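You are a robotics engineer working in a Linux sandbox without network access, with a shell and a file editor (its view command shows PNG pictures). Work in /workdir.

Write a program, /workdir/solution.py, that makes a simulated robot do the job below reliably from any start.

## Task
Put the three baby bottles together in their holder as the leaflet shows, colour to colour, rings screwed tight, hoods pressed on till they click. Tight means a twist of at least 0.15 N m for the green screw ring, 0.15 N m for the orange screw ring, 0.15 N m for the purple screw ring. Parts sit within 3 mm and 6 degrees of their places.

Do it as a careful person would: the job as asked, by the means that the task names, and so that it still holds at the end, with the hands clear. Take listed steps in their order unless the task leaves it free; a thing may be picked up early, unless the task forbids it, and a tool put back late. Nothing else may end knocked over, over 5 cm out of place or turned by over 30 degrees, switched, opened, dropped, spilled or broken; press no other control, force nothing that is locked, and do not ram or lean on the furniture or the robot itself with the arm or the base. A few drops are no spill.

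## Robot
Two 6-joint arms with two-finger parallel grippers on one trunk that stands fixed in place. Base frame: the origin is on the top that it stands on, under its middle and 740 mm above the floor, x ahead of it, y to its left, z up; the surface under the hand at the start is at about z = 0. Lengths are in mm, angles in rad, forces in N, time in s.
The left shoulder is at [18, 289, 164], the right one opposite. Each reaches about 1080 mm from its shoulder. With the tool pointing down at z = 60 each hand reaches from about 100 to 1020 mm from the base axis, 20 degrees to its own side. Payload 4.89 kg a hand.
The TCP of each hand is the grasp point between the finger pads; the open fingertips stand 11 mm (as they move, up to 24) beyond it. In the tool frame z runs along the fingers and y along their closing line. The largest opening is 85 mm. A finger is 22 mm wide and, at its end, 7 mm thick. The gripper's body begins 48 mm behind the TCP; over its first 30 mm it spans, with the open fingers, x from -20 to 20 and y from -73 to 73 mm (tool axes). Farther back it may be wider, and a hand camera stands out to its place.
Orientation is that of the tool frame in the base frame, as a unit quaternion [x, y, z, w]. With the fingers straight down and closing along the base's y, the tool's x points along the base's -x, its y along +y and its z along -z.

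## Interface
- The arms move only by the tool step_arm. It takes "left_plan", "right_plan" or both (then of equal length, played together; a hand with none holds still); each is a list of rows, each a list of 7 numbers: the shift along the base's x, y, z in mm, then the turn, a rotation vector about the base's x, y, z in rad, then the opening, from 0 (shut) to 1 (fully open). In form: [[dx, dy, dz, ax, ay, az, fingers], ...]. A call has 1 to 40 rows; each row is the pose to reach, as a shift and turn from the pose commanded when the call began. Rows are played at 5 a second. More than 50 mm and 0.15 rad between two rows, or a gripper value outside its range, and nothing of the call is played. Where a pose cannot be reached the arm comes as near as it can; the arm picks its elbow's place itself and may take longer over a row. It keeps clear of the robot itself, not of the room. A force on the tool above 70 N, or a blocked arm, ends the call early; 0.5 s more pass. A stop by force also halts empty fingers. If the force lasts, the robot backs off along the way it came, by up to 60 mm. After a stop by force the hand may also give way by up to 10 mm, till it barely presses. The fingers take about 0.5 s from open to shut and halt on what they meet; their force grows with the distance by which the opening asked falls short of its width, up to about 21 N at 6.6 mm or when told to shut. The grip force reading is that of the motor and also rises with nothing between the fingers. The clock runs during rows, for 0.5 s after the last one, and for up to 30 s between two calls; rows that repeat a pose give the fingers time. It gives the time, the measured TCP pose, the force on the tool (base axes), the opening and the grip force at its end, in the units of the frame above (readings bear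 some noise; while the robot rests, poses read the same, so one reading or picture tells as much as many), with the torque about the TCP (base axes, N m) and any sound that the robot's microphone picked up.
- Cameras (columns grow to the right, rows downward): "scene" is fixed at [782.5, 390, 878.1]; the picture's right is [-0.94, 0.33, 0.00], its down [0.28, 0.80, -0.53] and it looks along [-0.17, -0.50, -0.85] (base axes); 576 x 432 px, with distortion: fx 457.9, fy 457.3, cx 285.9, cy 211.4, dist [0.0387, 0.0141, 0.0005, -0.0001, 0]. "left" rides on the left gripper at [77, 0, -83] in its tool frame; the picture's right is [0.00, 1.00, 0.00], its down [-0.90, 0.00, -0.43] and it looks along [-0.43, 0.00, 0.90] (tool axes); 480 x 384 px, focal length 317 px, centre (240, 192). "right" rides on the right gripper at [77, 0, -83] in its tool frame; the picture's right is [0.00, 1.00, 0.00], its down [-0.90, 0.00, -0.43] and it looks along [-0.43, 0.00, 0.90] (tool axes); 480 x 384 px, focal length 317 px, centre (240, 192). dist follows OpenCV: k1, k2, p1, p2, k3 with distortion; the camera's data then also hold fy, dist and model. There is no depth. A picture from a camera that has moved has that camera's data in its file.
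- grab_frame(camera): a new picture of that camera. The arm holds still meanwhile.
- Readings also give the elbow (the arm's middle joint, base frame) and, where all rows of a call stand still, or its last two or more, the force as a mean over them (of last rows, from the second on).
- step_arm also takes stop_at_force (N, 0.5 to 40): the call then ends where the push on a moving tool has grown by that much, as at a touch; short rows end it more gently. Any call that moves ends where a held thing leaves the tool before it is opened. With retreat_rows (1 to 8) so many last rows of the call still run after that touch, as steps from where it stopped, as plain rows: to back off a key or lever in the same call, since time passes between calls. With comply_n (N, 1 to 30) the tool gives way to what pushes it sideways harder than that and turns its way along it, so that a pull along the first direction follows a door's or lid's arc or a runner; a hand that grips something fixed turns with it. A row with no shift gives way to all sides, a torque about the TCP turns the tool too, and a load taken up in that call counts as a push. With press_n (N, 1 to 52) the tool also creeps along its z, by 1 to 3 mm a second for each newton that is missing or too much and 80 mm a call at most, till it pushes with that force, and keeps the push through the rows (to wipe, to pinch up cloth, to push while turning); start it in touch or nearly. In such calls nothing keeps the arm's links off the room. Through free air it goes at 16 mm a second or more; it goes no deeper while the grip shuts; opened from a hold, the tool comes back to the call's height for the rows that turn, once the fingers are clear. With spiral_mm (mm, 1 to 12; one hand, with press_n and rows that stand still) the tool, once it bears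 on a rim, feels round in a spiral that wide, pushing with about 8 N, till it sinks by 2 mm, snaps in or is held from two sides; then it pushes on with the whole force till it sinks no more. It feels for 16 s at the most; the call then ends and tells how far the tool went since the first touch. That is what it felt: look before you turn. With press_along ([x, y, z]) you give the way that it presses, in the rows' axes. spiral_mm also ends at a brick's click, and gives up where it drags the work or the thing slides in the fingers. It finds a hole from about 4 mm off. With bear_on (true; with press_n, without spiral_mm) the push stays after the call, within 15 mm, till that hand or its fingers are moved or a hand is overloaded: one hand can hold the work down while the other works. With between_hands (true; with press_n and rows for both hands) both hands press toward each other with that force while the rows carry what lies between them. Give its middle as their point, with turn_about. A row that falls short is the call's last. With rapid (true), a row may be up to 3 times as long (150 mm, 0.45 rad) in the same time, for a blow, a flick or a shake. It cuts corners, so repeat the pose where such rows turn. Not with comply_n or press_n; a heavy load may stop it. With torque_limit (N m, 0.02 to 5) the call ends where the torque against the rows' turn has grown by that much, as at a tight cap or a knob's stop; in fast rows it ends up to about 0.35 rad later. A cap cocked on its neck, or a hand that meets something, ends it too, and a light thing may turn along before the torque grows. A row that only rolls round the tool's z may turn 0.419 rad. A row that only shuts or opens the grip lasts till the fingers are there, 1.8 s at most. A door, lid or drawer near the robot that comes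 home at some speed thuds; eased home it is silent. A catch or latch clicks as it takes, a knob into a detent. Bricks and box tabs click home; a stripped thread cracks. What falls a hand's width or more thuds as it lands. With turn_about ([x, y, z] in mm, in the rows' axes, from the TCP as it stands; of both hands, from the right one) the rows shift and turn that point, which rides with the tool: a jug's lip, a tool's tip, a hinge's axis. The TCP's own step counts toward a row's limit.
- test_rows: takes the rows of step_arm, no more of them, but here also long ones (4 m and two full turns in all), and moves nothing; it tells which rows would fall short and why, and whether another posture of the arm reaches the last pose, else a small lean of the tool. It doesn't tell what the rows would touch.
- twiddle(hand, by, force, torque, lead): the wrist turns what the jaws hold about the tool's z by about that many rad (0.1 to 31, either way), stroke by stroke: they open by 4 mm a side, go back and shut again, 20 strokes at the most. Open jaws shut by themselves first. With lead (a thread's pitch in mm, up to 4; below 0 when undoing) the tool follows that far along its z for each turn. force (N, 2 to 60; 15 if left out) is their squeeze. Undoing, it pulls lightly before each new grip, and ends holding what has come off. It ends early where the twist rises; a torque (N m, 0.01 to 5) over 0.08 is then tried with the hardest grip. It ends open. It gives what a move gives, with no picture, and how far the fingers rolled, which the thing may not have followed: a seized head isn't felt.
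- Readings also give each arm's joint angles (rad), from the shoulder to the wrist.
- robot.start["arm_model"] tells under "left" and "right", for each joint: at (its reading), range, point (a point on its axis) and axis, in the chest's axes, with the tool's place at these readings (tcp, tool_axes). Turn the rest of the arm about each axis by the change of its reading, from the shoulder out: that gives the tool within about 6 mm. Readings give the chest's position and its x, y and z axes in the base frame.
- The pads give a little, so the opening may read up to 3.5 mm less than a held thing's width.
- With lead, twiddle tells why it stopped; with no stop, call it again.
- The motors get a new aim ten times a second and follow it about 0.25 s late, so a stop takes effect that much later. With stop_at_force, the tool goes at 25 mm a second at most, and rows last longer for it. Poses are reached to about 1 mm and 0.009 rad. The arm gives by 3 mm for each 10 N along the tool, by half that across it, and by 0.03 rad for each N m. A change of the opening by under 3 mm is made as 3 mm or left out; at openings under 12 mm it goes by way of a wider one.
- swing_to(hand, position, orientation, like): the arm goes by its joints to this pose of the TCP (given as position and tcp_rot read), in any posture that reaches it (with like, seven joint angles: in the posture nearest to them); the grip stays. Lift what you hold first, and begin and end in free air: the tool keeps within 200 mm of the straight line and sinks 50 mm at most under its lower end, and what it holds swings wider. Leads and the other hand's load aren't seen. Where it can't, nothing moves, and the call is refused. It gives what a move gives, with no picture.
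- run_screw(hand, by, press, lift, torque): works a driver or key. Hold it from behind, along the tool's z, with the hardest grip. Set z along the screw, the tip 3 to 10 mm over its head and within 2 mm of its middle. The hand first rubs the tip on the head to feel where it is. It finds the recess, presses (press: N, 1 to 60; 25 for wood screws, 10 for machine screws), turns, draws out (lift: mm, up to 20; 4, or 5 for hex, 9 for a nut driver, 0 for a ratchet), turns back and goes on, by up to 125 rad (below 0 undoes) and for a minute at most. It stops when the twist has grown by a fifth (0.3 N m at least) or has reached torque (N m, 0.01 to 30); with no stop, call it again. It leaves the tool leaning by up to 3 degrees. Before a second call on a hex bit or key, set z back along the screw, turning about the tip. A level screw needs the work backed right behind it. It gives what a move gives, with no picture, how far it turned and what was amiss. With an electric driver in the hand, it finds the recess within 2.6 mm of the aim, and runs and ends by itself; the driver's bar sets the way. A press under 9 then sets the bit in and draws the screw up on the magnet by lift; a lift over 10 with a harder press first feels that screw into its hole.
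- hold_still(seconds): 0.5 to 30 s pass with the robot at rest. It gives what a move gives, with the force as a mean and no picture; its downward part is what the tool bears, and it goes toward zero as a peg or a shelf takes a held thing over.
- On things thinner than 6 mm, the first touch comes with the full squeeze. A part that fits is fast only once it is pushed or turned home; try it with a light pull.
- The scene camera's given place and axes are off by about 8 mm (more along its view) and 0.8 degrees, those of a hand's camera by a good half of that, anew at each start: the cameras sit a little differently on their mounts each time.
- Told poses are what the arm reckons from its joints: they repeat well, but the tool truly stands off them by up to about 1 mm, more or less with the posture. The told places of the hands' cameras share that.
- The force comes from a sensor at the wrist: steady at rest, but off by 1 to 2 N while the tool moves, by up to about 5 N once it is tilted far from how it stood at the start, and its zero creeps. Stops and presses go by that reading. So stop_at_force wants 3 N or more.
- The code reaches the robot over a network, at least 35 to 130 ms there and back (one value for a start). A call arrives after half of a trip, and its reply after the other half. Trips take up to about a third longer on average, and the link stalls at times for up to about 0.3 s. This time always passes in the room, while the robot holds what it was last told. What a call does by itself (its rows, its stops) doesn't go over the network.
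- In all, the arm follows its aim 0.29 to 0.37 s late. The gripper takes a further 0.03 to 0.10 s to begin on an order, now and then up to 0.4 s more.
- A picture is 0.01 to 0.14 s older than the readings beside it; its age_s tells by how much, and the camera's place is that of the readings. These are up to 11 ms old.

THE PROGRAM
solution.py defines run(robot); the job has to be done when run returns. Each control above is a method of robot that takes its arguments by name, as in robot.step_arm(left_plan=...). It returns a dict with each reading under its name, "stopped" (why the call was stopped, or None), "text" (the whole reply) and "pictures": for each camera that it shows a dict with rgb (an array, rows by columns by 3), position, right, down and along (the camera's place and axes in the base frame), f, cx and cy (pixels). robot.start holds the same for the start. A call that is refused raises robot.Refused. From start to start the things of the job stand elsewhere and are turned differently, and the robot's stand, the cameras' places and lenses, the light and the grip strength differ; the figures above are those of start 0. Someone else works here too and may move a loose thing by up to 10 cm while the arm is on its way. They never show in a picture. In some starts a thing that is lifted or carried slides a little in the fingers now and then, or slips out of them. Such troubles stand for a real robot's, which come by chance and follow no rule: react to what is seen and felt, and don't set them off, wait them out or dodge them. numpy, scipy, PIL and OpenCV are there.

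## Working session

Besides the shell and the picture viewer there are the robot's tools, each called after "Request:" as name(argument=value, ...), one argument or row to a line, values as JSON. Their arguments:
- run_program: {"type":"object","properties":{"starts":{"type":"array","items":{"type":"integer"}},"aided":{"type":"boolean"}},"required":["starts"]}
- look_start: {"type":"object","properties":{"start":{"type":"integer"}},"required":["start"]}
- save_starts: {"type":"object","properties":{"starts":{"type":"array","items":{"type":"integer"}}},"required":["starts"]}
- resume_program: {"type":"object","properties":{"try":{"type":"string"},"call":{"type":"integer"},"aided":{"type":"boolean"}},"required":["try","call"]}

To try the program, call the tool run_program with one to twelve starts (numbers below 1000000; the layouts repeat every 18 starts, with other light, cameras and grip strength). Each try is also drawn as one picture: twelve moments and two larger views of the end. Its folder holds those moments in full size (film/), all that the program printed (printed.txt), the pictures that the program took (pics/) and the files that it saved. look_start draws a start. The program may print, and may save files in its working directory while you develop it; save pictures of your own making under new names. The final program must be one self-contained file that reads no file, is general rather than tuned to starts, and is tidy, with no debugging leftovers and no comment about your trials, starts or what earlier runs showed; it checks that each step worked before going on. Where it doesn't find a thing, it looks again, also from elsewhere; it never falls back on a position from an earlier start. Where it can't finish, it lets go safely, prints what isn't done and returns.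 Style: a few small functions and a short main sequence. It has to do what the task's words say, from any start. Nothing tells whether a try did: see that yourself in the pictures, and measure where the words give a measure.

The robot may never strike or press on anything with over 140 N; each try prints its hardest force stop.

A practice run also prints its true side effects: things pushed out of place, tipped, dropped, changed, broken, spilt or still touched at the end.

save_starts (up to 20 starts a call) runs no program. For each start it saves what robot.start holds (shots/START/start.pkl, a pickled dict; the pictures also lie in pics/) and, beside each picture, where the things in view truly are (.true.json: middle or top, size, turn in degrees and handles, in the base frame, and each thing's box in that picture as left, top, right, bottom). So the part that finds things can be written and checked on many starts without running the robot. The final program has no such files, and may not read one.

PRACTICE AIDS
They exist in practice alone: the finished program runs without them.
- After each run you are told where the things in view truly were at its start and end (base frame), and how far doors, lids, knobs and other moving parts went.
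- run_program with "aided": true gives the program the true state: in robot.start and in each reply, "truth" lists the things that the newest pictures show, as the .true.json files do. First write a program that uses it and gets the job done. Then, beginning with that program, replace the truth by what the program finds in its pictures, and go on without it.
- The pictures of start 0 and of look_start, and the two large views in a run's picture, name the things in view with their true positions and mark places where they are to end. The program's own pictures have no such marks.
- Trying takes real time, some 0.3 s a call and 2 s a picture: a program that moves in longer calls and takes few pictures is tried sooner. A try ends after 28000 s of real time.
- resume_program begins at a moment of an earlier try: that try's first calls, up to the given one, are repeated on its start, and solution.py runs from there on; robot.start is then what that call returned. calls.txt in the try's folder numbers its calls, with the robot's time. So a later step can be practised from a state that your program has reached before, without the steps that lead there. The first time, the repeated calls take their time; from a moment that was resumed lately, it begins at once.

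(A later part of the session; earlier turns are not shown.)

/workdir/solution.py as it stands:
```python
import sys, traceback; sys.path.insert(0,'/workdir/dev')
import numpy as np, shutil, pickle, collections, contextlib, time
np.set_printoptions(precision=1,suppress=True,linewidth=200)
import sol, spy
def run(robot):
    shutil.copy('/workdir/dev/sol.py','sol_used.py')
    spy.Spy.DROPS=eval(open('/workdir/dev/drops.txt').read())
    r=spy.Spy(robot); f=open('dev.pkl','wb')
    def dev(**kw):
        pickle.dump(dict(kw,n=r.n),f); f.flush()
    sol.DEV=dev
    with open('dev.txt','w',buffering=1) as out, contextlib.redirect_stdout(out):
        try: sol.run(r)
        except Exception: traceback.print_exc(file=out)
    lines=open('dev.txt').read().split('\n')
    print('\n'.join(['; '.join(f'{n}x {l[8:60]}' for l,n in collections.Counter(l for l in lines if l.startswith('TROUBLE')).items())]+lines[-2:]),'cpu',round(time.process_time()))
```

```bash
cd /workdir; sed -n 481,950p dev/final.py
```

```text
    """One Gauss-Newton step with Cauchy weights; the unknowns are in units of their prior spread."""
    r = residuals(x)
    slopes = np.column_stack([(residuals(x + 0.001 * e) - r) / 0.001 for e in np.eye(len(x))])
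    step = 0 * x
    for _ in range(12):
        weighted = slopes.T / (1 + ((r + slopes @ step) / scale) ** 2)
        step = -np.linalg.solve(weighted @ slopes + np.eye(len(x)), weighted @ r + x)
    return x + step


def refine(views, things, others, spread, frame=np.eye(3), reaches=(5, 3, 2, 1.5, 1.5), mount_spread=0.0):
    """Moves the things as one body till their contours lie on the edges in the views.

    `spread` is how far they may be off: shifts along and turns about the axes of `frame` (mm, degrees), and
    perhaps a squeeze along its y (per cent). With `mount_spread` the views' camera is corrected as well.
    """
    spread = np.pad(spread, (0, 7 - len(spread)))
    pivot, mount = np.mean([t.middle for t in things], 0), views[0].mount
    first_mount = mount.copy()

    def moved(x):
        change = x[:7] * spread
        mount[:] = first_mount + mount_spread * x[7:]
        warp = frame @ turn(np.radians(change[3:6])) @ np.diag([1, 1 + change[6] / 100, 1]) @ frame.T
        return displaced(things, pivot, frame @ change[:3], warp)

    def residuals(x):
        now = moved(x)
        return np.concatenate([weights * ((view.project(now[i].world(points)) - pixels) * normals).sum(1)
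                               for view, i, (points, pixels, normals, weights) in matches])

    x = np.zeros(13)
    for reach in reaches:
        body = moved(x)
        matches = [(view, i, edge_matches(view, t, [*others, *body[:i], *body[i + 1:]], reach))
                   for view in views for i, t in enumerate(body)]
        x = robust_step(residuals, x, reach / 4)
    return moved(x)


def footprint(thing, cell):
    """A filter that answers to the thing as seen from above, against a bare rim round it."""
    side = 2 * int(thing.shape.size / cell) + 9
    plan = (thing.world(thing.shape.skin) - thing.middle)[:, :2] / cell + side / 2
    hits = np.uint8(np.histogram2d(*plan.T, bins=side, range=[(0, side)] * 2)[0] > 0)
    inside = cv2.morphologyEx(hits, cv2.MORPH_CLOSE, np.ones((3, 3)))
    rim = cv2.dilate(inside, np.ones((7, 7))) - cv2.dilate(inside, np.ones((3, 3)))
    return inside / inside.sum() - rim / rim.sum()


def likely_spots(views, things, known, count):
    """Places where the views agree that something like one of the things shows and is not yet accounted for."""
    points = level_grid(600, 5) + [400, 0, things[0].middle[2]]
    total, seen = 0.0, 1.0
    for view in views:
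        free, pixels = view.unexplained(known), view.project(points)
        total, seen = total + sample(view.paint[things[0].paint] * free, pixels), seen + sample(free, pixels)
    share = (total / seen).reshape(241, 241)
    heat = np.max([cv2.filter2D(share, -1, footprint(t, 5)) for t in things], 0).ravel() * on_table(points)
    spots = []
    while len(spots) < count and heat.max() > 0.06:
        spots.append(points[heat.argmax()])
        heat[np.linalg.norm(points - spots[-1], axis=1) < things[0].shape.size] = 0
    return spots


def on_table(points):
    return (points[..., 0] > -120) & (points[..., 0] < 760) & (np.abs(points[..., 1]) < 540)


def turnings(body, step):
    """The body turned about its first thing's upright, in steps of so many degrees."""
    return [displaced(body, body[0].middle, 0, turn(np.radians(yaw) * Z)) for yaw in range(0, 360, step)]


def laid(part, tilt):
    """The part on the table, tilted by so many degrees."""
    axes, (r, z) = turn(np.radians(tilt) * Y), part.shape.outline.T
    return part.at(-(z * axes[2, 2] - r * abs(axes[2, 0])).min() * Z, axes)


def restings(part):
    """The part on the table in each way that it can rest there, as bodies."""
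    return [body for tilt in REST_TILTS[part.kind] for body in turnings([laid(part, tilt)], 15 if tilt % 180 else 360)]


def search(views, bodies, known, spot, reach=20, step=4):
    """Of the bodies, shifted to within `reach` of the spot, the one that the views bear out best, and how well."""
    near = sorted((v for v in views if sample(v.free, v.project(spot))), key=lambda v: np.linalg.norm(v.eye - spot))
    shifts, tries, best = level_grid(reach, step), [], (0.0, None)
    for body in bodies if near else []:
        body = displaced(body, spot, (spot - body[0].middle) * [1, 1, 0])
        scores = support(near[:3], body, known, shifts, step / 2)
        tries.append((scores.max(), displaced(body, spot, shifts[scores.argmax()])))
    for _, body in sorted(tries, key=lambda t: -t[0])[:3]:
        body = refine(near[:6], body, known, ON_TABLE, reaches=(step * 1.5, 3, 2))
        if on_table(body[0].middle) and clearance(body[0].world(body[0].shape.skin), known).min() > -8:
            best = max(best, (support(near[:6], body, known)[0], body), key=lambda t: t[0])
    return best


def search_all(views, bodies, known, count, **grid):
    """Searches the likeliest spots; gives (support, body), the best first."""
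    spots = likely_spots(views, [body[0] for body in bodies], known, count)
    found = [search(views, bodies, known, spot, **grid) for spot in spots]
    return sorted((f for f in found if f[1]), key=lambda f: -f[0])


def band_colour(views, bottle, others):
    """The colour toward which the band differs from the wall under it; in doubt, a known colour stays."""
    band, wall = (bottle.world(27.2 * heading(circle(27, 3)) + height * Z) for height in (75.5, 50))
    tint = np.zeros(3)
    for view in views:
        pixels = view.project(np.array([band, wall]))
        shown = view.reaches(band, [*others, bottle]) * view.reaches(wall, others) * sample(view.free, pixels).min(0)
        tint += shown @ np.subtract(*sample(view.lab, pixels))
    return max(COLOURS, key=lambda c: tint[1:] @ heading(np.array(BAND_HUES[c]))[:2] + 100 * (c == bottle.colour))


def coverage(views, thing, stack, others):
    """Where the thing should hide other paints of the stack, the share that shows its own; amber can pass for wood."""
    points = np.vstack([t.world(t.shape.surface(4)) for t in stack if t.paint != thing.paint])
    total, count = 0.0, 1.0
    for view in views:
        pixels = view.project(points[view.reaches(points, others) & ~view.reaches(points, [thing])])
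        paint = view.paint[thing.paint] + (thing.paint == "amber") * view.paint["wood"]
        total, count = total + sample(paint * view.free, pixels).sum(), count + sample(view.free, pixels).sum()
    return total / count


# ---------------------------------------------------------------- planning

Grip = collections.namedtuple("Grip", "lowest overlap opened closed width")
# lowest: height of the pads' lowest corner on the part; overlap: how far the tips reach past its axis.
GRIPS = {"bottle": Grip(58, 13, 66, 46, 53), "vent": Grip(60.5, 7, 47, 29, 36), "teat": Grip(6.5, 5, 42, 22, 23),
         "ring": Grip(2.5, 7, 58, 41, 48), "hood": Grip(6, 7, 58, 43, 46)}
# For holds whose width is not known beforehand; the parts that give are still spared the full squeeze.
PINCHES = {kind: grip._replace(closed=grip.closed if kind in ("teat", "hood") else 0, width=None)
           for kind, grip in GRIPS.items()}
PINCH_HEIGHTS = {"bottle": (45, 25, 65), "vent": (64, 37), "teat": (14, 22), "ring": (10,), "hood": (21,)}
LEANS = np.radians([0, 15, -15, 30, -30, 45, -45, 60, -60, 75, -75])
SPINS = np.radians(np.arange(0, 360, 7.5))
ARM_MARGIN, ROOMY, TIGHTEST, LIFT = 6.0, 7.0, -6.0, 65.0
FOLDED = np.array([0.0, -0.6, 1.5, 0.9, np.pi / 2, 0.0])
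STANDS = [(np.array([60.0, 420.0 * side, 0.0]), np.array([60.0, 420.0 * side, 164.0]), 75) for side in (1, -1)]
MAST = (np.array([-20.0, 0.0, 0.0]), np.array([-20.0, 0.0, 900.0]), 65)


def grip_poses(part, lean):
    """TCPs and tool axes that hold the part at this lean from its axis, for each spin round it."""
    grip = GRIPS[part.kind]
    axes = part.axes @ tool_axes(SPINS, lean)
    contact = part.world((grip.lowest + 11 * abs(np.sin(lean)) + grip.overlap * np.cos(lean)) * Z)
    return contact - (fingertip(grip.width) - grip.overlap) * axes[..., 2], axes


def pinch_poses(part, height, lean):
    """TCPs and tool axes, all round the upright, whose fingers close level on a point of the part's axis."""
    axes, contact = tool_axes(SPINS, lean), part.world(height * Z)
    overlap = min(11.0, (contact[2] - 1 - 11 * abs(np.sin(lean))) / np.cos(lean))
    return contact - (fingertip(20) - overlap) * axes[..., 2], axes


def capsule_distance(points, start, end, radius):
    offset, run = points - start[..., None, :], (end - start)[..., None, :]
    along = np.clip((offset * run).sum(-1) / (run * run).sum(-1), 0, 1)
    return np.linalg.norm(offset - along[..., None] * run, axis=-1) - radius


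class Space:
    """What one arm must keep clear of, with its fingers `gap` apart and perhaps a load in the tool frame."""

    def __init__(self, hand, things, other_arm, gap, load=None):
        self.hand, self.things, self.capsules = hand, things, [*other_arm, MAST]
        self.tool = np.vstack([box_points(*box) for box in gripper_boxes(gap)]
                              + ([load.world(load.shape.skin)] if load else []))

    def tool_room(self, tcp, axes):
        """The least clearance of the gripper alone in each pose."""
        return clearance(tcp[:, None] + self.tool @ axes.transpose(0, 2, 1), self.things).min(1)

    def room(self, joints, spare=0.0):
        """The least clearance in each posture; -inf where a joint has less than `spare` left of its range."""
        room, legal = np.full(len(joints), -np.inf), within_limits(joints, spare)
        if not legal.any():
            return room
        tcp, axes, links = forward(self.hand, joints[legal])
        points, radii = [tcp[:, None] + self.tool @ axes.transpose(0, 2, 1)], [np.zeros(len(self.tool))]
        for start, end, radius in links[::-1]:
            count = int(np.linalg.norm(end[0] - start[0]) / 25) + 2
            points.append(np.linspace(start, end, count, axis=1))
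            radii.append(np.full(count, radius + ARM_MARGIN))
        hand_end = sum(len(r) for r in radii[:3])
        points, radii = np.concatenate(points, 1), np.concatenate(radii)
        free = np.minimum(clearance(points, self.things), points[..., 2] + 4)
        within_table = np.minimum(620 - np.abs(points[..., 1]), points[..., 0] + 250)
        free = np.minimum(free, np.maximum(points[..., 2] - 320, within_table))
        for capsule in self.capsules:
            free = np.minimum(free, capsule_distance(points, *capsule) - 20)
        for capsule in [*STANDS, *links[:2]]:
            free[:, :hand_end] = np.minimum(free[:, :hand_end], capsule_distance(points[:, :hand_end], *capsule) - 10)
        room[legal] = (free - radii).min(1)
        return room

    def room_at(self, tcp, axes, offsets=(0,)):
        """The least clearance of each tool pose when it is shifted by the offsets."""
        room = np.full(len(axes), np.inf)
        for offset in offsets:
            open_yet = room > 2 * TIGHTEST
            joints = inverse(self.hand, tcp + offset, axes)[open_yet]
            room[open_yet] = np.minimum(room[open_yet], self.room(joints, spare=0.05))
        return room

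    def ease(self, tcp, axes, offsets, least=0.0):
        """Rates tool poses: roomy, upright, closing level and near the arm is best; -inf below `least` room."""
        room, joints = self.room_at(tcp, axes, offsets), inverse(self.hand, tcp, axes)
        strain = (2 * np.arccos(np.clip(-axes[:, 2, 2], -1, 1)) ** 2 + 8 * np.abs(axes[:, 2, 1])
                  + 0.1 * np.abs(joints[:, 5]) + np.linalg.norm(tcp - base_of(self.hand), axis=1) / 400)
        return np.where(room > least, np.minimum(room, ROOMY) - strain, -np.inf)

    def route(self, start, goal):
        """Postures from start to goal: low and straight if that is free, else lifted, swung or folded."""
        def lifted(joints, height):
            tcp, axes, _ = forward(self.hand, joints)
            return list(inverse(self.hand, np.linspace(tcp, tcp + max(height - tcp[2], 0) * Z, 6), axes))

        def folded(joints):
            return np.array([joints[0], *FOLDED[1:5], joints[5]])

        start = np.clip(start, JOINT_LOW + 0.01, JOINT_HIGH - 0.01)
        wanted = min(15.0, self.room(np.array([start, goal])).min() - 1)
        best = min(-3.0, wanted - 2), None
        for way, height in itertools.product(("straight", "swung", "folded"), (0, 150, 200, 240, 280, 330, 390, 450)):
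            up, down = lifted(start, height), lifted(goal, height)[::-1]
            corners = np.array(up + [folded(up[-1]), folded(down[0])] * (way == "folded") + down)
            if within_limits(corners[1:]).all():
                path = joint_steps(self.hand, corners, way == "straight")
                best = max(best, (self.room(path).min(), path), key=lambda option: option[0])
            if best[0] >= wanted:
                break
        if best[1] is None:
            raise Trouble(f"no free way for the {self.hand} arm")
        return best[1]


def joint_steps(hand, corners, straight=False):
    """Postures along the corners, so close together that each is one row of a move."""
    counts = (np.abs(np.diff(corners, axis=0)).max(1) / 0.005).astype(int) + 2
    tcp, axes, _ = forward(hand, np.vstack(list(map(np.linspace, corners, corners[1:], counts))))
    if straight:
        ends = forward(hand, np.array(corners))[0]
        tcp = np.vstack(list(map(np.linspace, ends, ends[1:], counts)))
    fine = inverse(hand, tcp, axes)
    strides = [np.linalg.norm(np.diff(tcp, axis=0), axis=1) / 38, np.abs(np.diff(fine, axis=0)).max(1) / 0.14,
               np.linalg.norm(turn_between(axes[:-1], axes[1:]), axis=1) / 0.12]
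    rows = np.cumsum(np.minimum(np.nanmax(strides, 0), 1))
    return fine[1:][np.searchsorted(rows, np.linspace(0, rows[-1], int(rows[-1]) + 2)[1:])]


# ---------------------------------------------------------------- one arm

class Hand:
    """One arm with its gripper and camera. Moves start from the measured pose, so errors do not add up."""

    def __init__(self, robot, name, readings):
        self.robot, self.name, self.readings = robot, name, readings
        self.opening, self.load, self.load_width, self.source = 85.0, None, None, None
        self.mount, self.wood = np.zeros(6), None
        self.parked = np.array([self.joints[0], *FOLDED[1:]])

    def read(self, quantity):
        return np.array(self.readings[f"{self.name}_{quantity}"], float)

    tcp = property(lambda self: self.read("position"))
    axes = property(lambda self: Rotation.from_quat(self.read("tcp_rot")).as_matrix())
    gap = property(lambda self: float(self.read("finger_gap")))
    joints = property(lambda self: inverse(self.name, self.tcp, self.axes))

    @property
    def squeezing(self):
        return self.gap > 5 and self.read("grasp_force") > 1.5

    @property
    def held(self):
        """The load, in the base frame."""
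        return displaced([self.load], 0 * Z, self.tcp, self.axes)[0]

    def grips(self, width, play=4.5):
        return self.squeezing and abs(self.gap - width) < play

    def step(self, shifts, turns, **options):
        """One call of step_arm; tells whether it ran to its end."""
        rows = np.column_stack([shifts, turns, np.full(len(shifts), self.opening / 85)]).tolist()
        try:
            self.readings.update(self.robot.step_arm(**{f"{self.name}_plan": rows}, **options))
        except self.robot.Refused as refusal:
            raise Trouble(refusal) from refusal
        return not self.readings["stopped"]

    def follow(self, path):
        """Goes through the postures of a planned route."""
        for part in np.array_split(path, len(path) // 20 + 1):
            tcp, axes, _ = forward(self.name, part)
            if not self.step(tcp - self.tcp, turn_between(self.axes, axes)):
                raise Trouble(self.readings["stopped"])
        if np.linalg.norm(self.tcp - tcp[-1]) > 40:
            raise Trouble(f"the {self.name} arm fell short")

    def slide(self, tcp, axes=None, stride=30.0, **options):
        """Goes in a straight line; tells whether it got there without a stop."""
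        shift, rotation = tcp - self.tcp, turn_between(self.axes, self.axes if axes is None else axes)
        count = min(int(max(np.linalg.norm(shift) / stride, np.linalg.norm(rotation) / 0.12)) + 1, 40)
        shares = np.arange(1, count + 1)[:, None] / count
        return self.step(shares * shift, shares * rotation, **options)

    def carry(self, part):
        """Takes note that the part, where it now is, rides with the tool."""
        self.load = part.at(self.axes.T @ (part.origin - self.tcp) * [1, 0, 1], self.axes.T @ part.axes)
        self.source, self.load_width = (part, self.axes), self.gap

    def check_load(self):
        if not self.grips(self.load_width):
            raise Trouble(f"the {self.load.kind} has slipped")

    def aim(self, goal, like):
        """The tool pose, turned like `like`, that brings the load to the goal."""
        axes = Rotation.align_vectors(goal.axes[:, 2], like @ self.load.axes[:, 2])[0].as_matrix() @ like
        return goal.origin - axes @ self.load.origin, axes

    def grip(self, opening):
        self.opening = min(opening, 85.0)
        self.step([0 * Z], [0 * Z])

    def roll(self, angle, stride, **options):
        """Turns about the upright where the hand stands."""
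        count = int(abs(angle) / stride) + 1
        return self.step(np.zeros((count, 3)), np.outer(np.arange(1, count + 1) / count * angle, Z), **options)

    def press(self, force):
        self.step(np.zeros((6, 3)), np.zeros((6, 3)), press_n=force, press_along=[0, 0, -1])

    def picture(self):
        postures = {name: np.delete(self.readings[f"{name}_joint angles"], 2) for name in SIDE}
        links = [link for name, joints in postures.items() for link in forward(name, joints)[2][:4]]
        picture = self.robot.grab_frame(camera=self.name)["pictures"][self.name]
        return picture, self.tcp, self.axes, self.gap, [*links, *STANDS, MAST]

    def look(self):
        return View(*self.picture(), self.mount, self.wood)


# ---------------------------------------------------------------- the table as the robot knows it

STEPS = ("bottle", "vent", "teat", "ring", "hood")
SEAT = {"bottle": 12.0, "vent": 52.0, "teat": 124.0, "ring": 110.5, "hood": 127.0}
LET_GO = {"bottle": 12.0, "vent": 62.5, "teat": 124.0, "ring": 117.0, "hood": 127.5}
ENTRY = {"bottle": 36.0, "vent": 70.0, "teat": 14.0, "ring": 58.0, "hood": 50.0}
SLACK = {"bottle": 12.0, "vent": 6.0, "teat": 3.5, "ring": 3.0, "hood": 3.5}
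SURE = {"bottle": 0.45, "vent": 0.45, "teat": 0.27, "ring": 0.5, "hood": 0.5}
SOCKET_PITCH = 84.0


def own_colour(kind, colour):
    """Vents and teats fit any bottle."""
    return None if kind in ("vent", "teat") else colour


class Table:
    """The leaflet, the holder with what has been put into it, and the loose parts."""

    def __init__(self):
        self.fixed, self.loose, self.letdowns, self.fastened, self.trace = [], [], [], set(), 400 * X
        self.misses, self.unseen = collections.Counter(), 0
        self.holder = [Thing("socket", colour, (SOCKET_PITCH * place, 0, 12))
                       for colour, place in (("orange", 0), ("green", -1), ("purple", 1))]

    def things(self, but=()):
        plate = Thing("plate", None, self.holder[0].origin * [1, 1, 0], self.holder[0].axes)
        return [t for t in (*self.fixed, plate, *self.holder, *self.loose) if t not in but]

    def stack(self, colour):
        return [t for t in self.holder if t.colour == colour]

    def open_colours(self, kind):
        return [c for c in COLOURS if kind not in [t.kind for t in self.stack(c)]]

    def places(self, kind):
        """A part of the kind as it is to be let go on each of the stacks that are ready for it."""
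        return [Thing(kind, stack[0].colour, [*stack[0].origin[:2], LET_GO[kind]])
                for stack in map(self.stack, COLOURS) if len(stack) == STEPS.index(kind) + 1]

    def in_line(self, part):
        """The things straight under the part, or in its place."""
        return [t for t in (*self.holder, *self.loose) if np.linalg.norm((t.middle - part.middle)[:2]) < 10]

    def unfastened(self):
        return [t for t in self.holder if t.kind in ("ring", "hood") and (t.kind, t.colour) not in self.fastened]

    def undone(self):
        return ([f"fasten the {t.colour} {t.kind}" for t in self.unfastened()]
                + [f"fit the {colour} {kind}" for kind in STEPS for colour in self.open_colours(kind)])

    def missing(self):
        """The parts that are neither in the holder nor known to be on the table."""
        lacking = collections.Counter((k, own_colour(k, colour)) for k in STEPS for colour in self.open_colours(k))
        lacking.subtract((t.kind, t.colour) for t in self.loose)
        return [Thing(kind, colour) for kind, colour in lacking.elements()]

    def lacks(self, part):
        return any((t.kind, t.colour) == (part.kind, own_colour(part.kind, part.colour)) for t in self.missing())

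    def find_leaflet(self, views):
        found = search_all(views, turnings([Thing("leaflet", None)], 6), [], 2, reach=192, step=12)
        if not found or found[0][0] < 0.35:
            raise Trouble("the leaflet's stand is not to be seen")
        board = found[0][1][0]
        self.fixed = [board, Thing("ribs", None, board.origin, board.axes)]

    def find_holder(self, views):
        found = search_all(views, turnings(self.holder, 6), self.fixed, 2, reach=16)
        if not found or found[0][0] < 0.35:
            raise Trouble("the holder is not to be seen")
        self.holder = found[0][1]

    def follow_holder(self, views):
        """Renews the holder's place; tells whether it is still about where it was."""
        others = [*self.fixed, *self.loose]
        holder = refine(views, self.holder, others, (4, 4, 0.01, 0.01, 0.01, 2), reaches=(8, 5, 3, 2, 1.5))
        score = support(views, holder, others)[0]
        if score > 0.3:
            self.holder = holder
        return score > 0.3

    def find_parts(self, views):
        """Adds those of the missing parts that the views show."""
        for paint in dict.fromkeys(t.paint for t in self.missing()):
            kinds = {t.kind: t for t in self.missing() if t.paint == paint}
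            bodies = [body for part in kinds.values() for body in restings(part)]
            for score, (part,) in search_all(views, bodies, self.things(), 5, reach=8 + bodies[0][0].shape.size // 3):
                if part.kind == "bottle":
                    part.colour = band_colour(views, Thing("bottle", None, part.origin, part.axes), self.things())
                doubt = sum(t.kind == part.kind and np.linalg.norm(part.middle - t.middle) < 20 for t in self.letdowns)
                apart = all(np.linalg.norm(part.middle - t.middle) > 15 for t in self.loose)
                apart &= clearance(part.world(part.shape.skin), self.loose).min() > -6
                if score > SURE[part.kind] + 0.1 * doubt and apart and self.lacks(part):
                    self.loose.append(part)

    def review(self, views):
        """Renews the places of the loose parts in sight, and forgets those that are no longer there."""
        for part in list(self.loose):
            others = self.things(but=[part])
            showing = [view for view in views if view.shows(part, others)]
            if not showing:
                continue
            score, found = search(showing, [[part]], others, part.middle, reach=8, step=2)
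            if score < 1.4 * SURE[part.kind]:
                rival = search(showing, restings(part), others, part.middle, reach=9, step=3)
                score, found = rival if rival[0] > score + 0.1 else (score, found)
            if score < 0.8 * SURE[part.kind]:
                self.forget(part)
                continue
            part.origin, part.axes = found[0].origin, found[0].axes
            if part.kind == "bottle":
                part.colour = band_colour(showing, part, others)
        self.find_parts(views)

    def forget(self, part):
        """Strikes off a loose part that is not what it seemed; its like must show more plainly there from now on."""
        self.loose.remove(part)
        self.letdowns.append(part)
```

```bash
cd /workdir; sed -n 951,1423p dev/final.py
```

```text
        self.trace = part.middle


# ---------------------------------------------------------------- moving and looking

class Cell:
    """Both arms and the table. One arm works at a time; the other waits folded."""

    def __init__(self, robot):
        readings = dict(robot.start)
        self.hands = [Hand(robot, name, readings) for name in SIDE]
        self.table, self.surveys, self.surveyed = Table(), itertools.cycle((0.0, 0.25, -0.2)), False

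    def other(self, hand):
        return self.hands[hand is self.hands[0]]

    def nearest(self, point):
        return self.hands[int(point[1] < -60)]

    def space(self, hand, gap=None, but=()):
        """What the hand must keep clear of while the other arm is parked."""
        other = self.other(hand)
        tcp, axes, links = forward(other.name, other.parked)
        arm = [*links, (tcp - 95 * axes[:, 2], tcp - 20 * axes[:, 2], 105)]
        return Space(hand.name, self.table.things(but), arm, hand.gap if gap is None else gap, hand.load)

    def park(self, hand):
        if np.abs(hand.joints - hand.parked).max() > 0.1:
            hand.follow(self.space(hand).route(hand.joints, hand.parked))

    def go(self, hand, tcp, axes):
        """Takes the tool to a pose by a free way, after the other arm has made room."""
        self.park(self.other(hand))
        hand.follow(self.space(hand).route(hand.joints, inverse(hand.name, tcp, axes)))

    def inspect(self, hand, point, like, distance):
        """A view of the point from a free place, with the tool as nearly as may be turned like `like`."""
        axes = np.concatenate([[like], *(tool_axes(SPINS[::3], lean) for lean in LEANS[[0, 3, 4]])])
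        costs = np.linalg.norm(turn_between(like, axes), axis=1)
        options = sorted(itertools.product(range(len(axes)), (0, 40, 90, 150, 220)),
                         key=lambda option: costs[option[0]] + option[1] / 250)
        space = self.space(hand)
        for batch in np.array_split(options, 12):
            turned, depth = axes[batch[:, 0]], distance + batch[:, 1:]
            tcp = point - (52 - 0.3 * depth) * turned[..., 0] - depth * turned[..., 2]
            sight = np.linspace(point, tcp + turned @ CAMERA, 20, axis=1)[:, 5:]
            free = (space.room_at(tcp, turned) > 8) & (clearance(sight, self.table.fixed).min(1) > 15)
            if free.any():
                self.go(hand, tcp[free.argmax()], turned[free.argmax()])
                return hand.look()
        raise Trouble(f"the {hand.name} camera cannot get a view")

    def two_views(self, hand, point, distance, apart):
        """Views of the point with the fingers down, so many rad apart."""
        yaw = yaw_of(hand.axes)
        second = yaw - np.copysign(apart, hand.joints[5] * SIDE[hand.name])
        return [self.inspect(hand, point, tool_axes(angle), distance) for angle in (yaw, second)]

    def look_round(self, hand, ahead):
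        """Lifts the hand without swinging the arm and takes pictures all round the wrist."""
        high, pictures = np.array([hand.parked[0], ahead - 0.12, 1.42 - ahead, 1.3, np.pi / 2, 0.0]), []
        for roll in (-2.6, -1.3, 0.0, 1.3, 2.6):
            hand.follow(joint_steps(hand.name, [hand.joints, high + roll * np.eye(6)[5]]))
            pictures.append(hand.picture())
        hand.follow(joint_steps(hand.name, [hand.joints, hand.parked]))
        hand.wood = table_chroma([picture[0] for picture in pictures])
        return [View(*picture, hand.mount, hand.wood) for picture in pictures]

    def survey(self):
        """Looks round from high up, each time from elsewhere; corrects the cameras on the holder; finds the parts."""
        table, ahead = self.table, next(self.surveys)
        for hand in self.hands if table.fixed else ():
            self.park(hand)
        views = {hand: self.look_round(hand, ahead) for hand in self.hands}
        table.find_leaflet(sum(views.values(), []))
        table.find_holder(sum(views.values(), []))
        for hand in self.hands:
            views[hand] += [self.inspect(hand, table.holder[0].middle, tool_axes(yaw), distance)
                            for yaw, distance in ((2.7, 260), (1.5, 160), (0, 200), (-1.5, 200), (-2.6, 160))]
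            table.holder = refine(views[hand], table.holder, table.fixed, ON_TABLE,
                                  reaches=(14, 10, 6, 4, 3, 2, 1.5, 1.5), mount_spread=5.0)
        table.find_leaflet(sum(views.values(), []))
        table.find_parts(sum(views.values(), []))
        self.surveyed = True

    def look_for_missing(self):
        """Looks in the open places, then all over the table outward from where a part was last known."""
        table, trace = self.table, self.table.trace * [1, 1, 0]
        for goal in [goal for kind in STEPS for goal in table.places(kind)]:
            if table.lacks(goal):
                with contextlib.suppress(Trouble):
                    self.verify(self.nearest(goal.origin), goal)
        spots = [np.array([x, y, 0.0]) for x in (150, 380, 610) for y in (-390, -130, 130, 390)]
        for spot in [trace, *sorted(spots, key=lambda s: np.linalg.norm(s - trace))]:
            if table.missing():
                with contextlib.suppress(Trouble):
                    table.review(self.two_views(self.nearest(spot), spot, 230, 2.8))
        table.unseen = len(table.missing())
        if table.unseen:
            raise Trouble(f"a {table.missing()[0].kind} is nowhere to be seen")

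    def sight(self, hand, colour, like):
        """Measures the top of a stack with the hand that is to work there, for the arms reckon a little differently."""
        table = self.table
        views = [self.inspect(hand, table.stack(colour)[-1].middle, like, 100)]
        if not table.follow_holder(views):
            table.find_holder(self.two_views(hand, table.holder[0].origin, 300, 2.8))
            raise Trouble("the holder has been moved")
        body = [t for t in table.stack(colour)[-2:] if t.kind != "bottle"]
        return refine(views, body, table.things(but=body), (1, 1, 0.01, 0.01, 0.01, 0.01), reaches=(4, 2, 1.5))[-1].top

    def verify(self, hand, goal):
        """Checks from two sides that a part sits where it was let go, and adds it to its stack if it does."""
        table, kind = self.table, goal.kind
        part = goal.at([*goal.origin[:2], SEAT["vent"] if kind == "vent" else goal.origin[2]])
        table.holder.append(part)
        try:
            views = self.two_views(hand, part.top, 90, 1.5)
        finally:
            table.holder.remove(part)
        seen = refine(views, part.pieces, table.things(), (3, 3, 2, 4, 4, 0.01), reaches=(8, 5, 3, 2, 1.5))
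        score, off = support(views, seen, table.things())[0], np.linalg.norm(seen[0].middle - part.middle)
        there = score > SURE[kind] and coverage(views, seen[0], table.stack(goal.colour), table.things()) > 0.5
        if there and off < 7 and seen[0].tilt < np.radians(12):
            return table.holder.append(part)
        if there:
            table.loose.append(Thing(kind, own_colour(kind, goal.colour), seen[0].origin, seen[0].axes))
        raise Trouble(f"the {kind} does not sit in its place")


# ---------------------------------------------------------------- choosing a grip

# A plan takes `part` with the tool at (tcp, axes) and brings it to `goal` with the tool turned like `like`.
Plan = collections.namedtuple("Plan", "ease hand part grip tcp axes goal like", defaults=[None] * 7)


def pick_ease(cell, hand, part, grip, tcp, axes, allowance=0.0):
    offsets = 0, -25 * axes[..., 2], -70 * axes[..., 2], LIFT * Z
    return cell.space(hand, grip.opened, [part]).ease(tcp, axes, offsets, (0 if grip.width else TIGHTEST) - allowance)


def next_poses(part, places):
    """Where a part may go next, with the grip and the leans to try: into its place or, from its head, onto its side."""
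    if part.tilt < np.radians(150):
        return [goal for goal in places if part.colour in (None, goal.colour)], GRIPS[part.kind], LEANS
    lying = laid(part, 90)
    lying.origin[:2] += (part.middle - lying.middle)[:2]
    return [goal for goal, in turnings([lying], 45)], PINCHES[part.kind], np.pi - LEANS[3:9]


def choose(cell, kind, parts):
    """The easiest way to bring one of the parts a step on."""
    best, places = Plan(-np.inf), cell.table.places(kind)

    @functools.cache
    def placing(hand, goal, lean):
        tcp, axes = grip_poses(goal, lean)
        space = cell.space(hand, GRIPS[kind].opened, cell.table.in_line(goal))
        ease = space.ease(tcp, axes, (0, (ENTRY[kind] + 10) * Z))
        return ease.max(), axes[ease.argmax()]

    for part, hand in itertools.product(parts, cell.hands):
        goals, grip, leans = next_poses(part, places)
        for lean in leans:
            tcp, axes = grip_poses(part, lean)
            ease = pick_ease(cell, hand, part, grip, tcp, axes)
            spin = ease.argmax()
            for goal in goals if ease[spin] + ROOMY - 1 > best.ease else ():
                place_ease, like = placing(hand, goal, lean)
                if ease[spin] + place_ease > best.ease:
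                    best = Plan(ease[spin] + place_ease, hand, part, grip, tcp[spin], axes[spin], goal, like)
    return best


def choose_pinch(cell, part):
    """The easiest way to get hold of a part at all; square to its axis or along it is best."""
    best = Plan(-np.inf)
    for lean, hand, height in itertools.product(LEANS[:9], cell.hands, PINCH_HEIGHTS[part.kind]):
        for opened in (24, 36, 46, 58, 70, 85) if best.ease < 3 else ():
            tcp, axes = pinch_poses(part, height, lean)
            fits = Space(hand.name, [part], [], opened).tool_room(tcp, axes) > 2.5
            tcp, axes, grip = tcp[fits], axes[fits], PINCHES[part.kind]._replace(opened=opened)
            skew = np.abs(np.sin(2 * np.arccos(np.clip(axes[..., 1] @ part.axes[:, 2], -1, 1))))
            ease = pick_ease(cell, hand, part, grip, tcp, axes) - 4 * skew
            if ease.max(initial=-np.inf) > best.ease:
                best = Plan(ease.max(), hand, part, grip, tcp[ease.argmax()], axes[ease.argmax()])
    return best


def choose_spot(cell, plan):
    """Gives a pinch its goal: a roomy spot nearby where the part can lie as it does now and has a good grip."""
    part, things, spins = plan.part, cell.table.things(), turn(np.outer(SPINS[::4], Z))
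    space = cell.space(plan.hand, plan.grip.opened, [part])
    points = level_grid(210, 30) + [390, 60, part.middle[2]]
    costs = np.linalg.norm(points - part.middle, axis=1) / 20 - clearance(points, things)
    for point in points[np.argsort(costs)[:75:3]]:
        ease = space.ease(point + spins @ (plan.tcp - part.middle), spins @ plan.axes, (0, LIFT * Z))
        for spin in spins[np.argsort(-ease)[:min(4, np.isfinite(ease).sum())]]:
            spot = displaced([part], part.middle, point - part.middle, spin)[0]
            if clearance(spot.world(spot.shape.skin), things).min() > 10 and choose(cell, part.kind, [spot]).hand:
                return plan._replace(goal=spot, like=spin @ plan.axes)
    return plan


# ---------------------------------------------------------------- fitting a part

NUDGES = [0 * Z, *1.6 * heading(np.radians([90, 270, 0, 180])), *3.0 * heading(np.radians([45, 225, 135, 315]))]
RELEASE, WELL_INSIDE = 12.0, 600.0


def approach(cell, plan):
    """Looks at the part twice on the way to it; gives the planned grip on the part as it was last seen."""
    hand, part = plan.hand, plan.part
    offset, relative, colour = part.local(plan.tcp), part.axes.T @ plan.axes, part.colour

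    def renewed(view):
        cell.table.review([view])
        tcp, axes = part.world(offset), part.axes @ relative
        ease = pick_ease(cell, hand, part, plan.grip, tcp[None], axes[None], allowance=2)
        if part not in cell.table.loose or part.colour != colour or ease == -np.inf:
            raise Trouble(f"things at the {part.kind} are not as they were")
        return tcp, axes

    hand.grip(plan.grip.opened)
    tcp, axes = renewed(cell.inspect(hand, part.middle, plan.axes, 130))
    cell.go(hand, tcp - 70 * axes[:, 2], axes)
    return renewed(hand.look())


def pick(cell, plan):
    hand, part, grip = plan.hand, plan.part, plan.grip
    tcp, axes = approach(cell, plan)
    hand.slide(tcp - 55 * axes[:, 2], axes)
    if hand.slide(tcp, axes, 5, stop_at_force=8):
        hand.grip(grip.closed)
    if not hand.grips(grip.width or hand.gap):
        hand.grip(grip.opened)
        hand.slide(tcp - 70 * axes[:, 2], axes)
        cell.table.misses[part] += 1
        raise Trouble(f"the fingers did not close on the {part.kind}")
    cell.table.loose.remove(part)
    hand.carry(part)
    lift(cell, hand)


def lift(cell, hand):
    """Raises the load and, where there is room, draws it in from the table's far edge."""
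    inward, space = np.clip(hand.held.middle[0] - WELL_INSIDE, 0, LIFT) * -X, cell.space(hand)
    ways = [LIFT * Z + share * inward for share in (1, 0.6, 0.3)]
    free = (way for way in ways if space.room_at(hand.tcp, hand.axes[None], np.linspace(0.15 * way, way, 8)) > 4)
    hand.slide(hand.tcp + next(free, LIFT * Z), stride=15)
    hand.check_load()


def lower(hand, tcp, axes):
    """Lowers the load gently to the pose, or till it meets something; tells how far short it stays."""
    if hand.tcp[2] < tcp[2] + 15 or hand.slide(tcp + 12 * Z, axes, 5, stop_at_force=6):
        hand.slide(tcp - 1 * Z, axes, 2, stop_at_force=5)
    return hand.tcp[2] - tcp[2]


def let_go(hand, rise):
    hand.grip(hand.gap + RELEASE)
    hand.load = None
    hand.slide(hand.tcp + rise * Z, stride=15)


def set_down(cell, hand, spot, like):
    """Lays the load on the table and looks how it has come to rest."""
    tcp, axes = hand.aim(spot, like)
    cell.go(hand, tcp + LIFT * Z, axes)
    lower(hand, tcp, axes)
    let_go(hand, LIFT)
    cell.table.loose.append(spot)
    cell.table.review(cell.two_views(hand, spot.middle, 150, 1.5))


def place(cell, hand, goal, like):
    """Sets the load on its stack; pushes it over a tight spot and, on a rim, tries a little to each side."""
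    table, short = cell.table, ENTRY[goal.kind] - 5
    tcp, axes = hand.aim(goal, like)
    cell.go(hand, tcp + (short + 15) * Z, axes)
    if support([hand.look()], table.holder, [*table.fixed, *table.loose, hand.held]) < 0.3:
        raise Trouble("the holder is not where it was")
    for nudge in NUDGES:
        hand.slide(tcp + nudge + (short + 5) * Z, axes)
        hand.check_load()
        short = lower(hand, tcp + nudge, axes)
        if SLACK[goal.kind] < short < 11.5:
            hand.press(12)
            short = hand.tcp[2] - tcp[2]
        if short < SLACK[goal.kind]:
            return let_go(hand, ENTRY[goal.kind] + 10)
    hand.slide(tcp + (ENTRY[goal.kind] + 10) * Z, axes, 10)
    raise Trouble(f"the {goal.kind} does not go into its place")


def fit(cell, plan):
    hand, goal = plan.hand, plan.goal
    like = tool_axes(yaw_of(plan.like)) if goal.kind == "vent" else plan.like
    goal.origin[:2] = cell.sight(hand, goal.colour, like)[:2]
    pick(cell, plan)
    place(cell, hand, goal, plan.like)
    cell.table.trace = goal.origin
    cell.verify(hand, goal)


def advance(cell, kind):
    """Fits a part of the kind, or first moves one to where it can be gripped for that."""
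    table = cell.table
    parts = [t for t in table.loose if t.kind == kind]
    plan = choose(cell, kind, [t for t in parts if table.misses[t] < 2])
    if plan.goal and plan.goal.tilt < 1:
        return fit(cell, plan)
    if not plan.goal and table.misses[parts[0]] < 4:
        plan = choose_pinch(cell, parts[0])
        plan = choose_spot(cell, plan) if plan.hand else plan
    if not plan.goal:
        table.forget(parts[0])
        raise Trouble(f"there is no hold on a {kind}")
    pick(cell, plan)
    set_down(cell, plan.hand, plan.goal, plan.like)
    raise Trouble(f"a {kind} lies awkwardly")


def free_hands(cell):
    """Puts a load back where it came from, or notes where it was lost; lets go of anything else."""
    for hand in cell.hands:
        if hand.load and hand.squeezing:
            set_down(cell, hand, *hand.source)
        elif hand.load:
            cell.table.trace, hand.load = hand.tcp, None
        elif hand.squeezing:
            let_go(hand, LIFT)


# ---------------------------------------------------------------- fastening

RING_STEP, RING_SHOULDER, RING_CLEAR, RING_PITCH = 42.0, 16.0, 54.0, 4.0
TIGHT, TWIST_LIMIT = 0.22, 0.6


def widest_sweep(cell, tcp, colour):
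    """The hand that can turn farthest clockwise about the upright through tcp, its first axes and the angle."""
    best = 0, None
    for hand in sorted(cell.hands, key=lambda h: np.abs(h.joints - h.parked).max() < 0.1):
        joints = np.tile(inverse(hand.name, tcp, tool_axes(0.0)), (59, 1))
        joints[:, 5] = SIDE[hand.name] * np.linspace(2.9, -2.9, 59)
        if within_limits(joints).all():
            axes = forward(hand.name, joints)[1]
            free = cell.space(hand, RING_CLEAR, cell.table.stack(colour)).room_at(tcp, axes, (-8 * Z, 60 * Z)) > 0
            for start, stop in np.flatnonzero(np.diff(np.r_[0, free, 0])).reshape(-1, 2):
                if stop - start > best[0]:
                    best = stop - start, (hand, axes[start], (stop - start - 1) * 0.1)
    if best[0] < 15:
        raise Trouble("no room for the hand over the bottle")
    return best[1]


def grip_ring(hand, tcp, axes):
    """Shuts the fingers on the ring's narrow upper step, with their tips on the shoulder under it."""
    for _ in range(4):
        hand.slide(tcp, axes, 5, stop_at_force=8)
        hand.grip(0)
        if hand.grips(RING_STEP, 3):
            return
        tcp = tcp + np.copysign(2, hand.gap - RING_STEP) * Z
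        hand.grip(RING_CLEAR)
    raise Trouble("the fingers do not close on the ring")


def stroke(hand, angle, stride, force):
    """Turns the ring clockwise under a push; gives its sinking and the lesser of the twists halfway and at the end."""
    hand.press(force)
    height, twists = hand.tcp[2], []
    while len(twists) < 2 and hand.roll(-angle / 2, stride, press_n=force, torque_limit=TWIST_LIMIT):
        twists.append(hand.read("moment")[2])
    if "torque" in (hand.readings["stopped"] or ""):
        return height - hand.tcp[2], TWIST_LIMIT
    return height - hand.tcp[2], min(twists) if len(twists) == 2 else 0.0


def screw(cell, ring):
    """Runs the ring down stroke by stroke, then tightens it under a push that makes the bottle bind in its socket."""
    above = RING_SHOULDER + fingertip(RING_STEP)
    tcp, seated, down = ring.world(above * Z), SEAT["ring"] + above, False
    hand, first, sweep = widest_sweep(cell, tcp, ring.colour)
    hand.grip(RING_CLEAR)
    tcp[:2] = cell.sight(hand, ring.colour, first)[:2]
    cell.go(hand, tcp + 60 * Z, first)
    start = hand.joints[5]
    for _ in range(int(20 / sweep) + 3):
        grip_ring(hand, tcp, first)
        angle, stride, force = (0.9, 0.04, 50) if down else (sweep, 0.2, 15)
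        sunk, twist = stroke(hand, angle, stride, force)
        tight = down and twist > TIGHT and hand.grips(RING_STEP, 3)
        down = hand.tcp[2] < seated + 2.5 and (twist > TIGHT or sunk < 0.8 * RING_PITCH * angle / (2 * np.pi))
        tcp[2] = seated if down else max(tcp[2] - sunk, seated)
        cell.table.stack(ring.colour)[-1].origin[2] = tcp[2] - above
        hand.grip(RING_CLEAR)
        hand.slide(tcp + (70 if tight else 12) * Z)
        if tight:
            return cell.table.fastened.add(("ring", ring.colour))
        hand.roll(SIDE[hand.name] * (start - hand.joints[5]), 0.4)
    raise Trouble(f"the {ring.colour} ring does not get tight")


def click(cell, hood):
    """Presses the hood home with the shut fingers."""
    tcp = hood.top + fingertip(0) * Z
    hand, first, sweep = widest_sweep(cell, tcp, hood.colour)
    axes = turn(-sweep / 2 * Z) @ first
    hand.grip(0)
    tcp[:2] = cell.sight(hand, hood.colour, axes)[:2]
    cell.go(hand, tcp + 25 * Z, axes)
    hand.slide(tcp - 3 * Z, axes, 3, stop_at_force=5)
    for force in (20, 35, 50):
        hand.press(force)
        if "snap" in hand.readings["text"]:
            break
    home = "snap" in hand.readings["text"] or (abs(hand.tcp[2] - tcp[2] + 1) < 2.5 and hand.read("ft_force")[2] > 40)
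    hand.slide(tcp + 70 * Z)
    if not home:
        cell.table.holder.remove(hood)
        raise Trouble(f"the {hood.colour} hood does not go home")
    cell.table.fastened.add(("hood", hood.colour))


# ---------------------------------------------------------------- the job

PATIENCE = 6


def next_step(cell):
    """Does the first thing that is still to be done, in the leaflet's order."""
    table = cell.table
    if not cell.surveyed:
        return cell.survey()
    for part in table.unfastened():
        return (screw if part.kind == "ring" else click)(cell, part)
    kind = next(kind for kind in STEPS if table.open_colours(kind))
    table.unseen = min(table.unseen, len(table.missing()))
    if len(table.missing()) > table.unseen or all(t.kind != kind for t in table.loose):
        return cell.look_for_missing()
    return advance(cell, kind)


def stand_down(cell):
    """Folds both arms away; a load that cannot be put back is set straight down first."""
    with contextlib.suppress(Trouble):
        free_hands(cell)
    for hand in cell.hands:
        with contextlib.suppress(Trouble):
            if hand.load:
                lower(hand, hand.tcp * [1, 1, 0], hand.axes)
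                let_go(hand, LIFT)
            cell.park(hand)


def run(robot):
    cell, troubles = Cell(robot), collections.Counter()
    while cell.table.undone() and max(troubles.values(), default=0) < PATIENCE:
        try:
            free_hands(cell)
            next_step(cell)
        except Trouble as trouble:
            troubles[str(trouble), len(cell.table.undone())] += 1
    stand_down(cell)
    if cell.table.undone():
        reason, _ = max(troubles, key=troubles.get)
        print(f"Stopped, as {reason}. Not done: {', '.join(cell.table.undone())}.")
    else:
        print("All three bottles are put together.")
```

```bash
cd /workdir; cp dev/final.py solution.py; python3 -c "import solution; print('ok')"; rm -rf __pycache__
```

```text
ok
```

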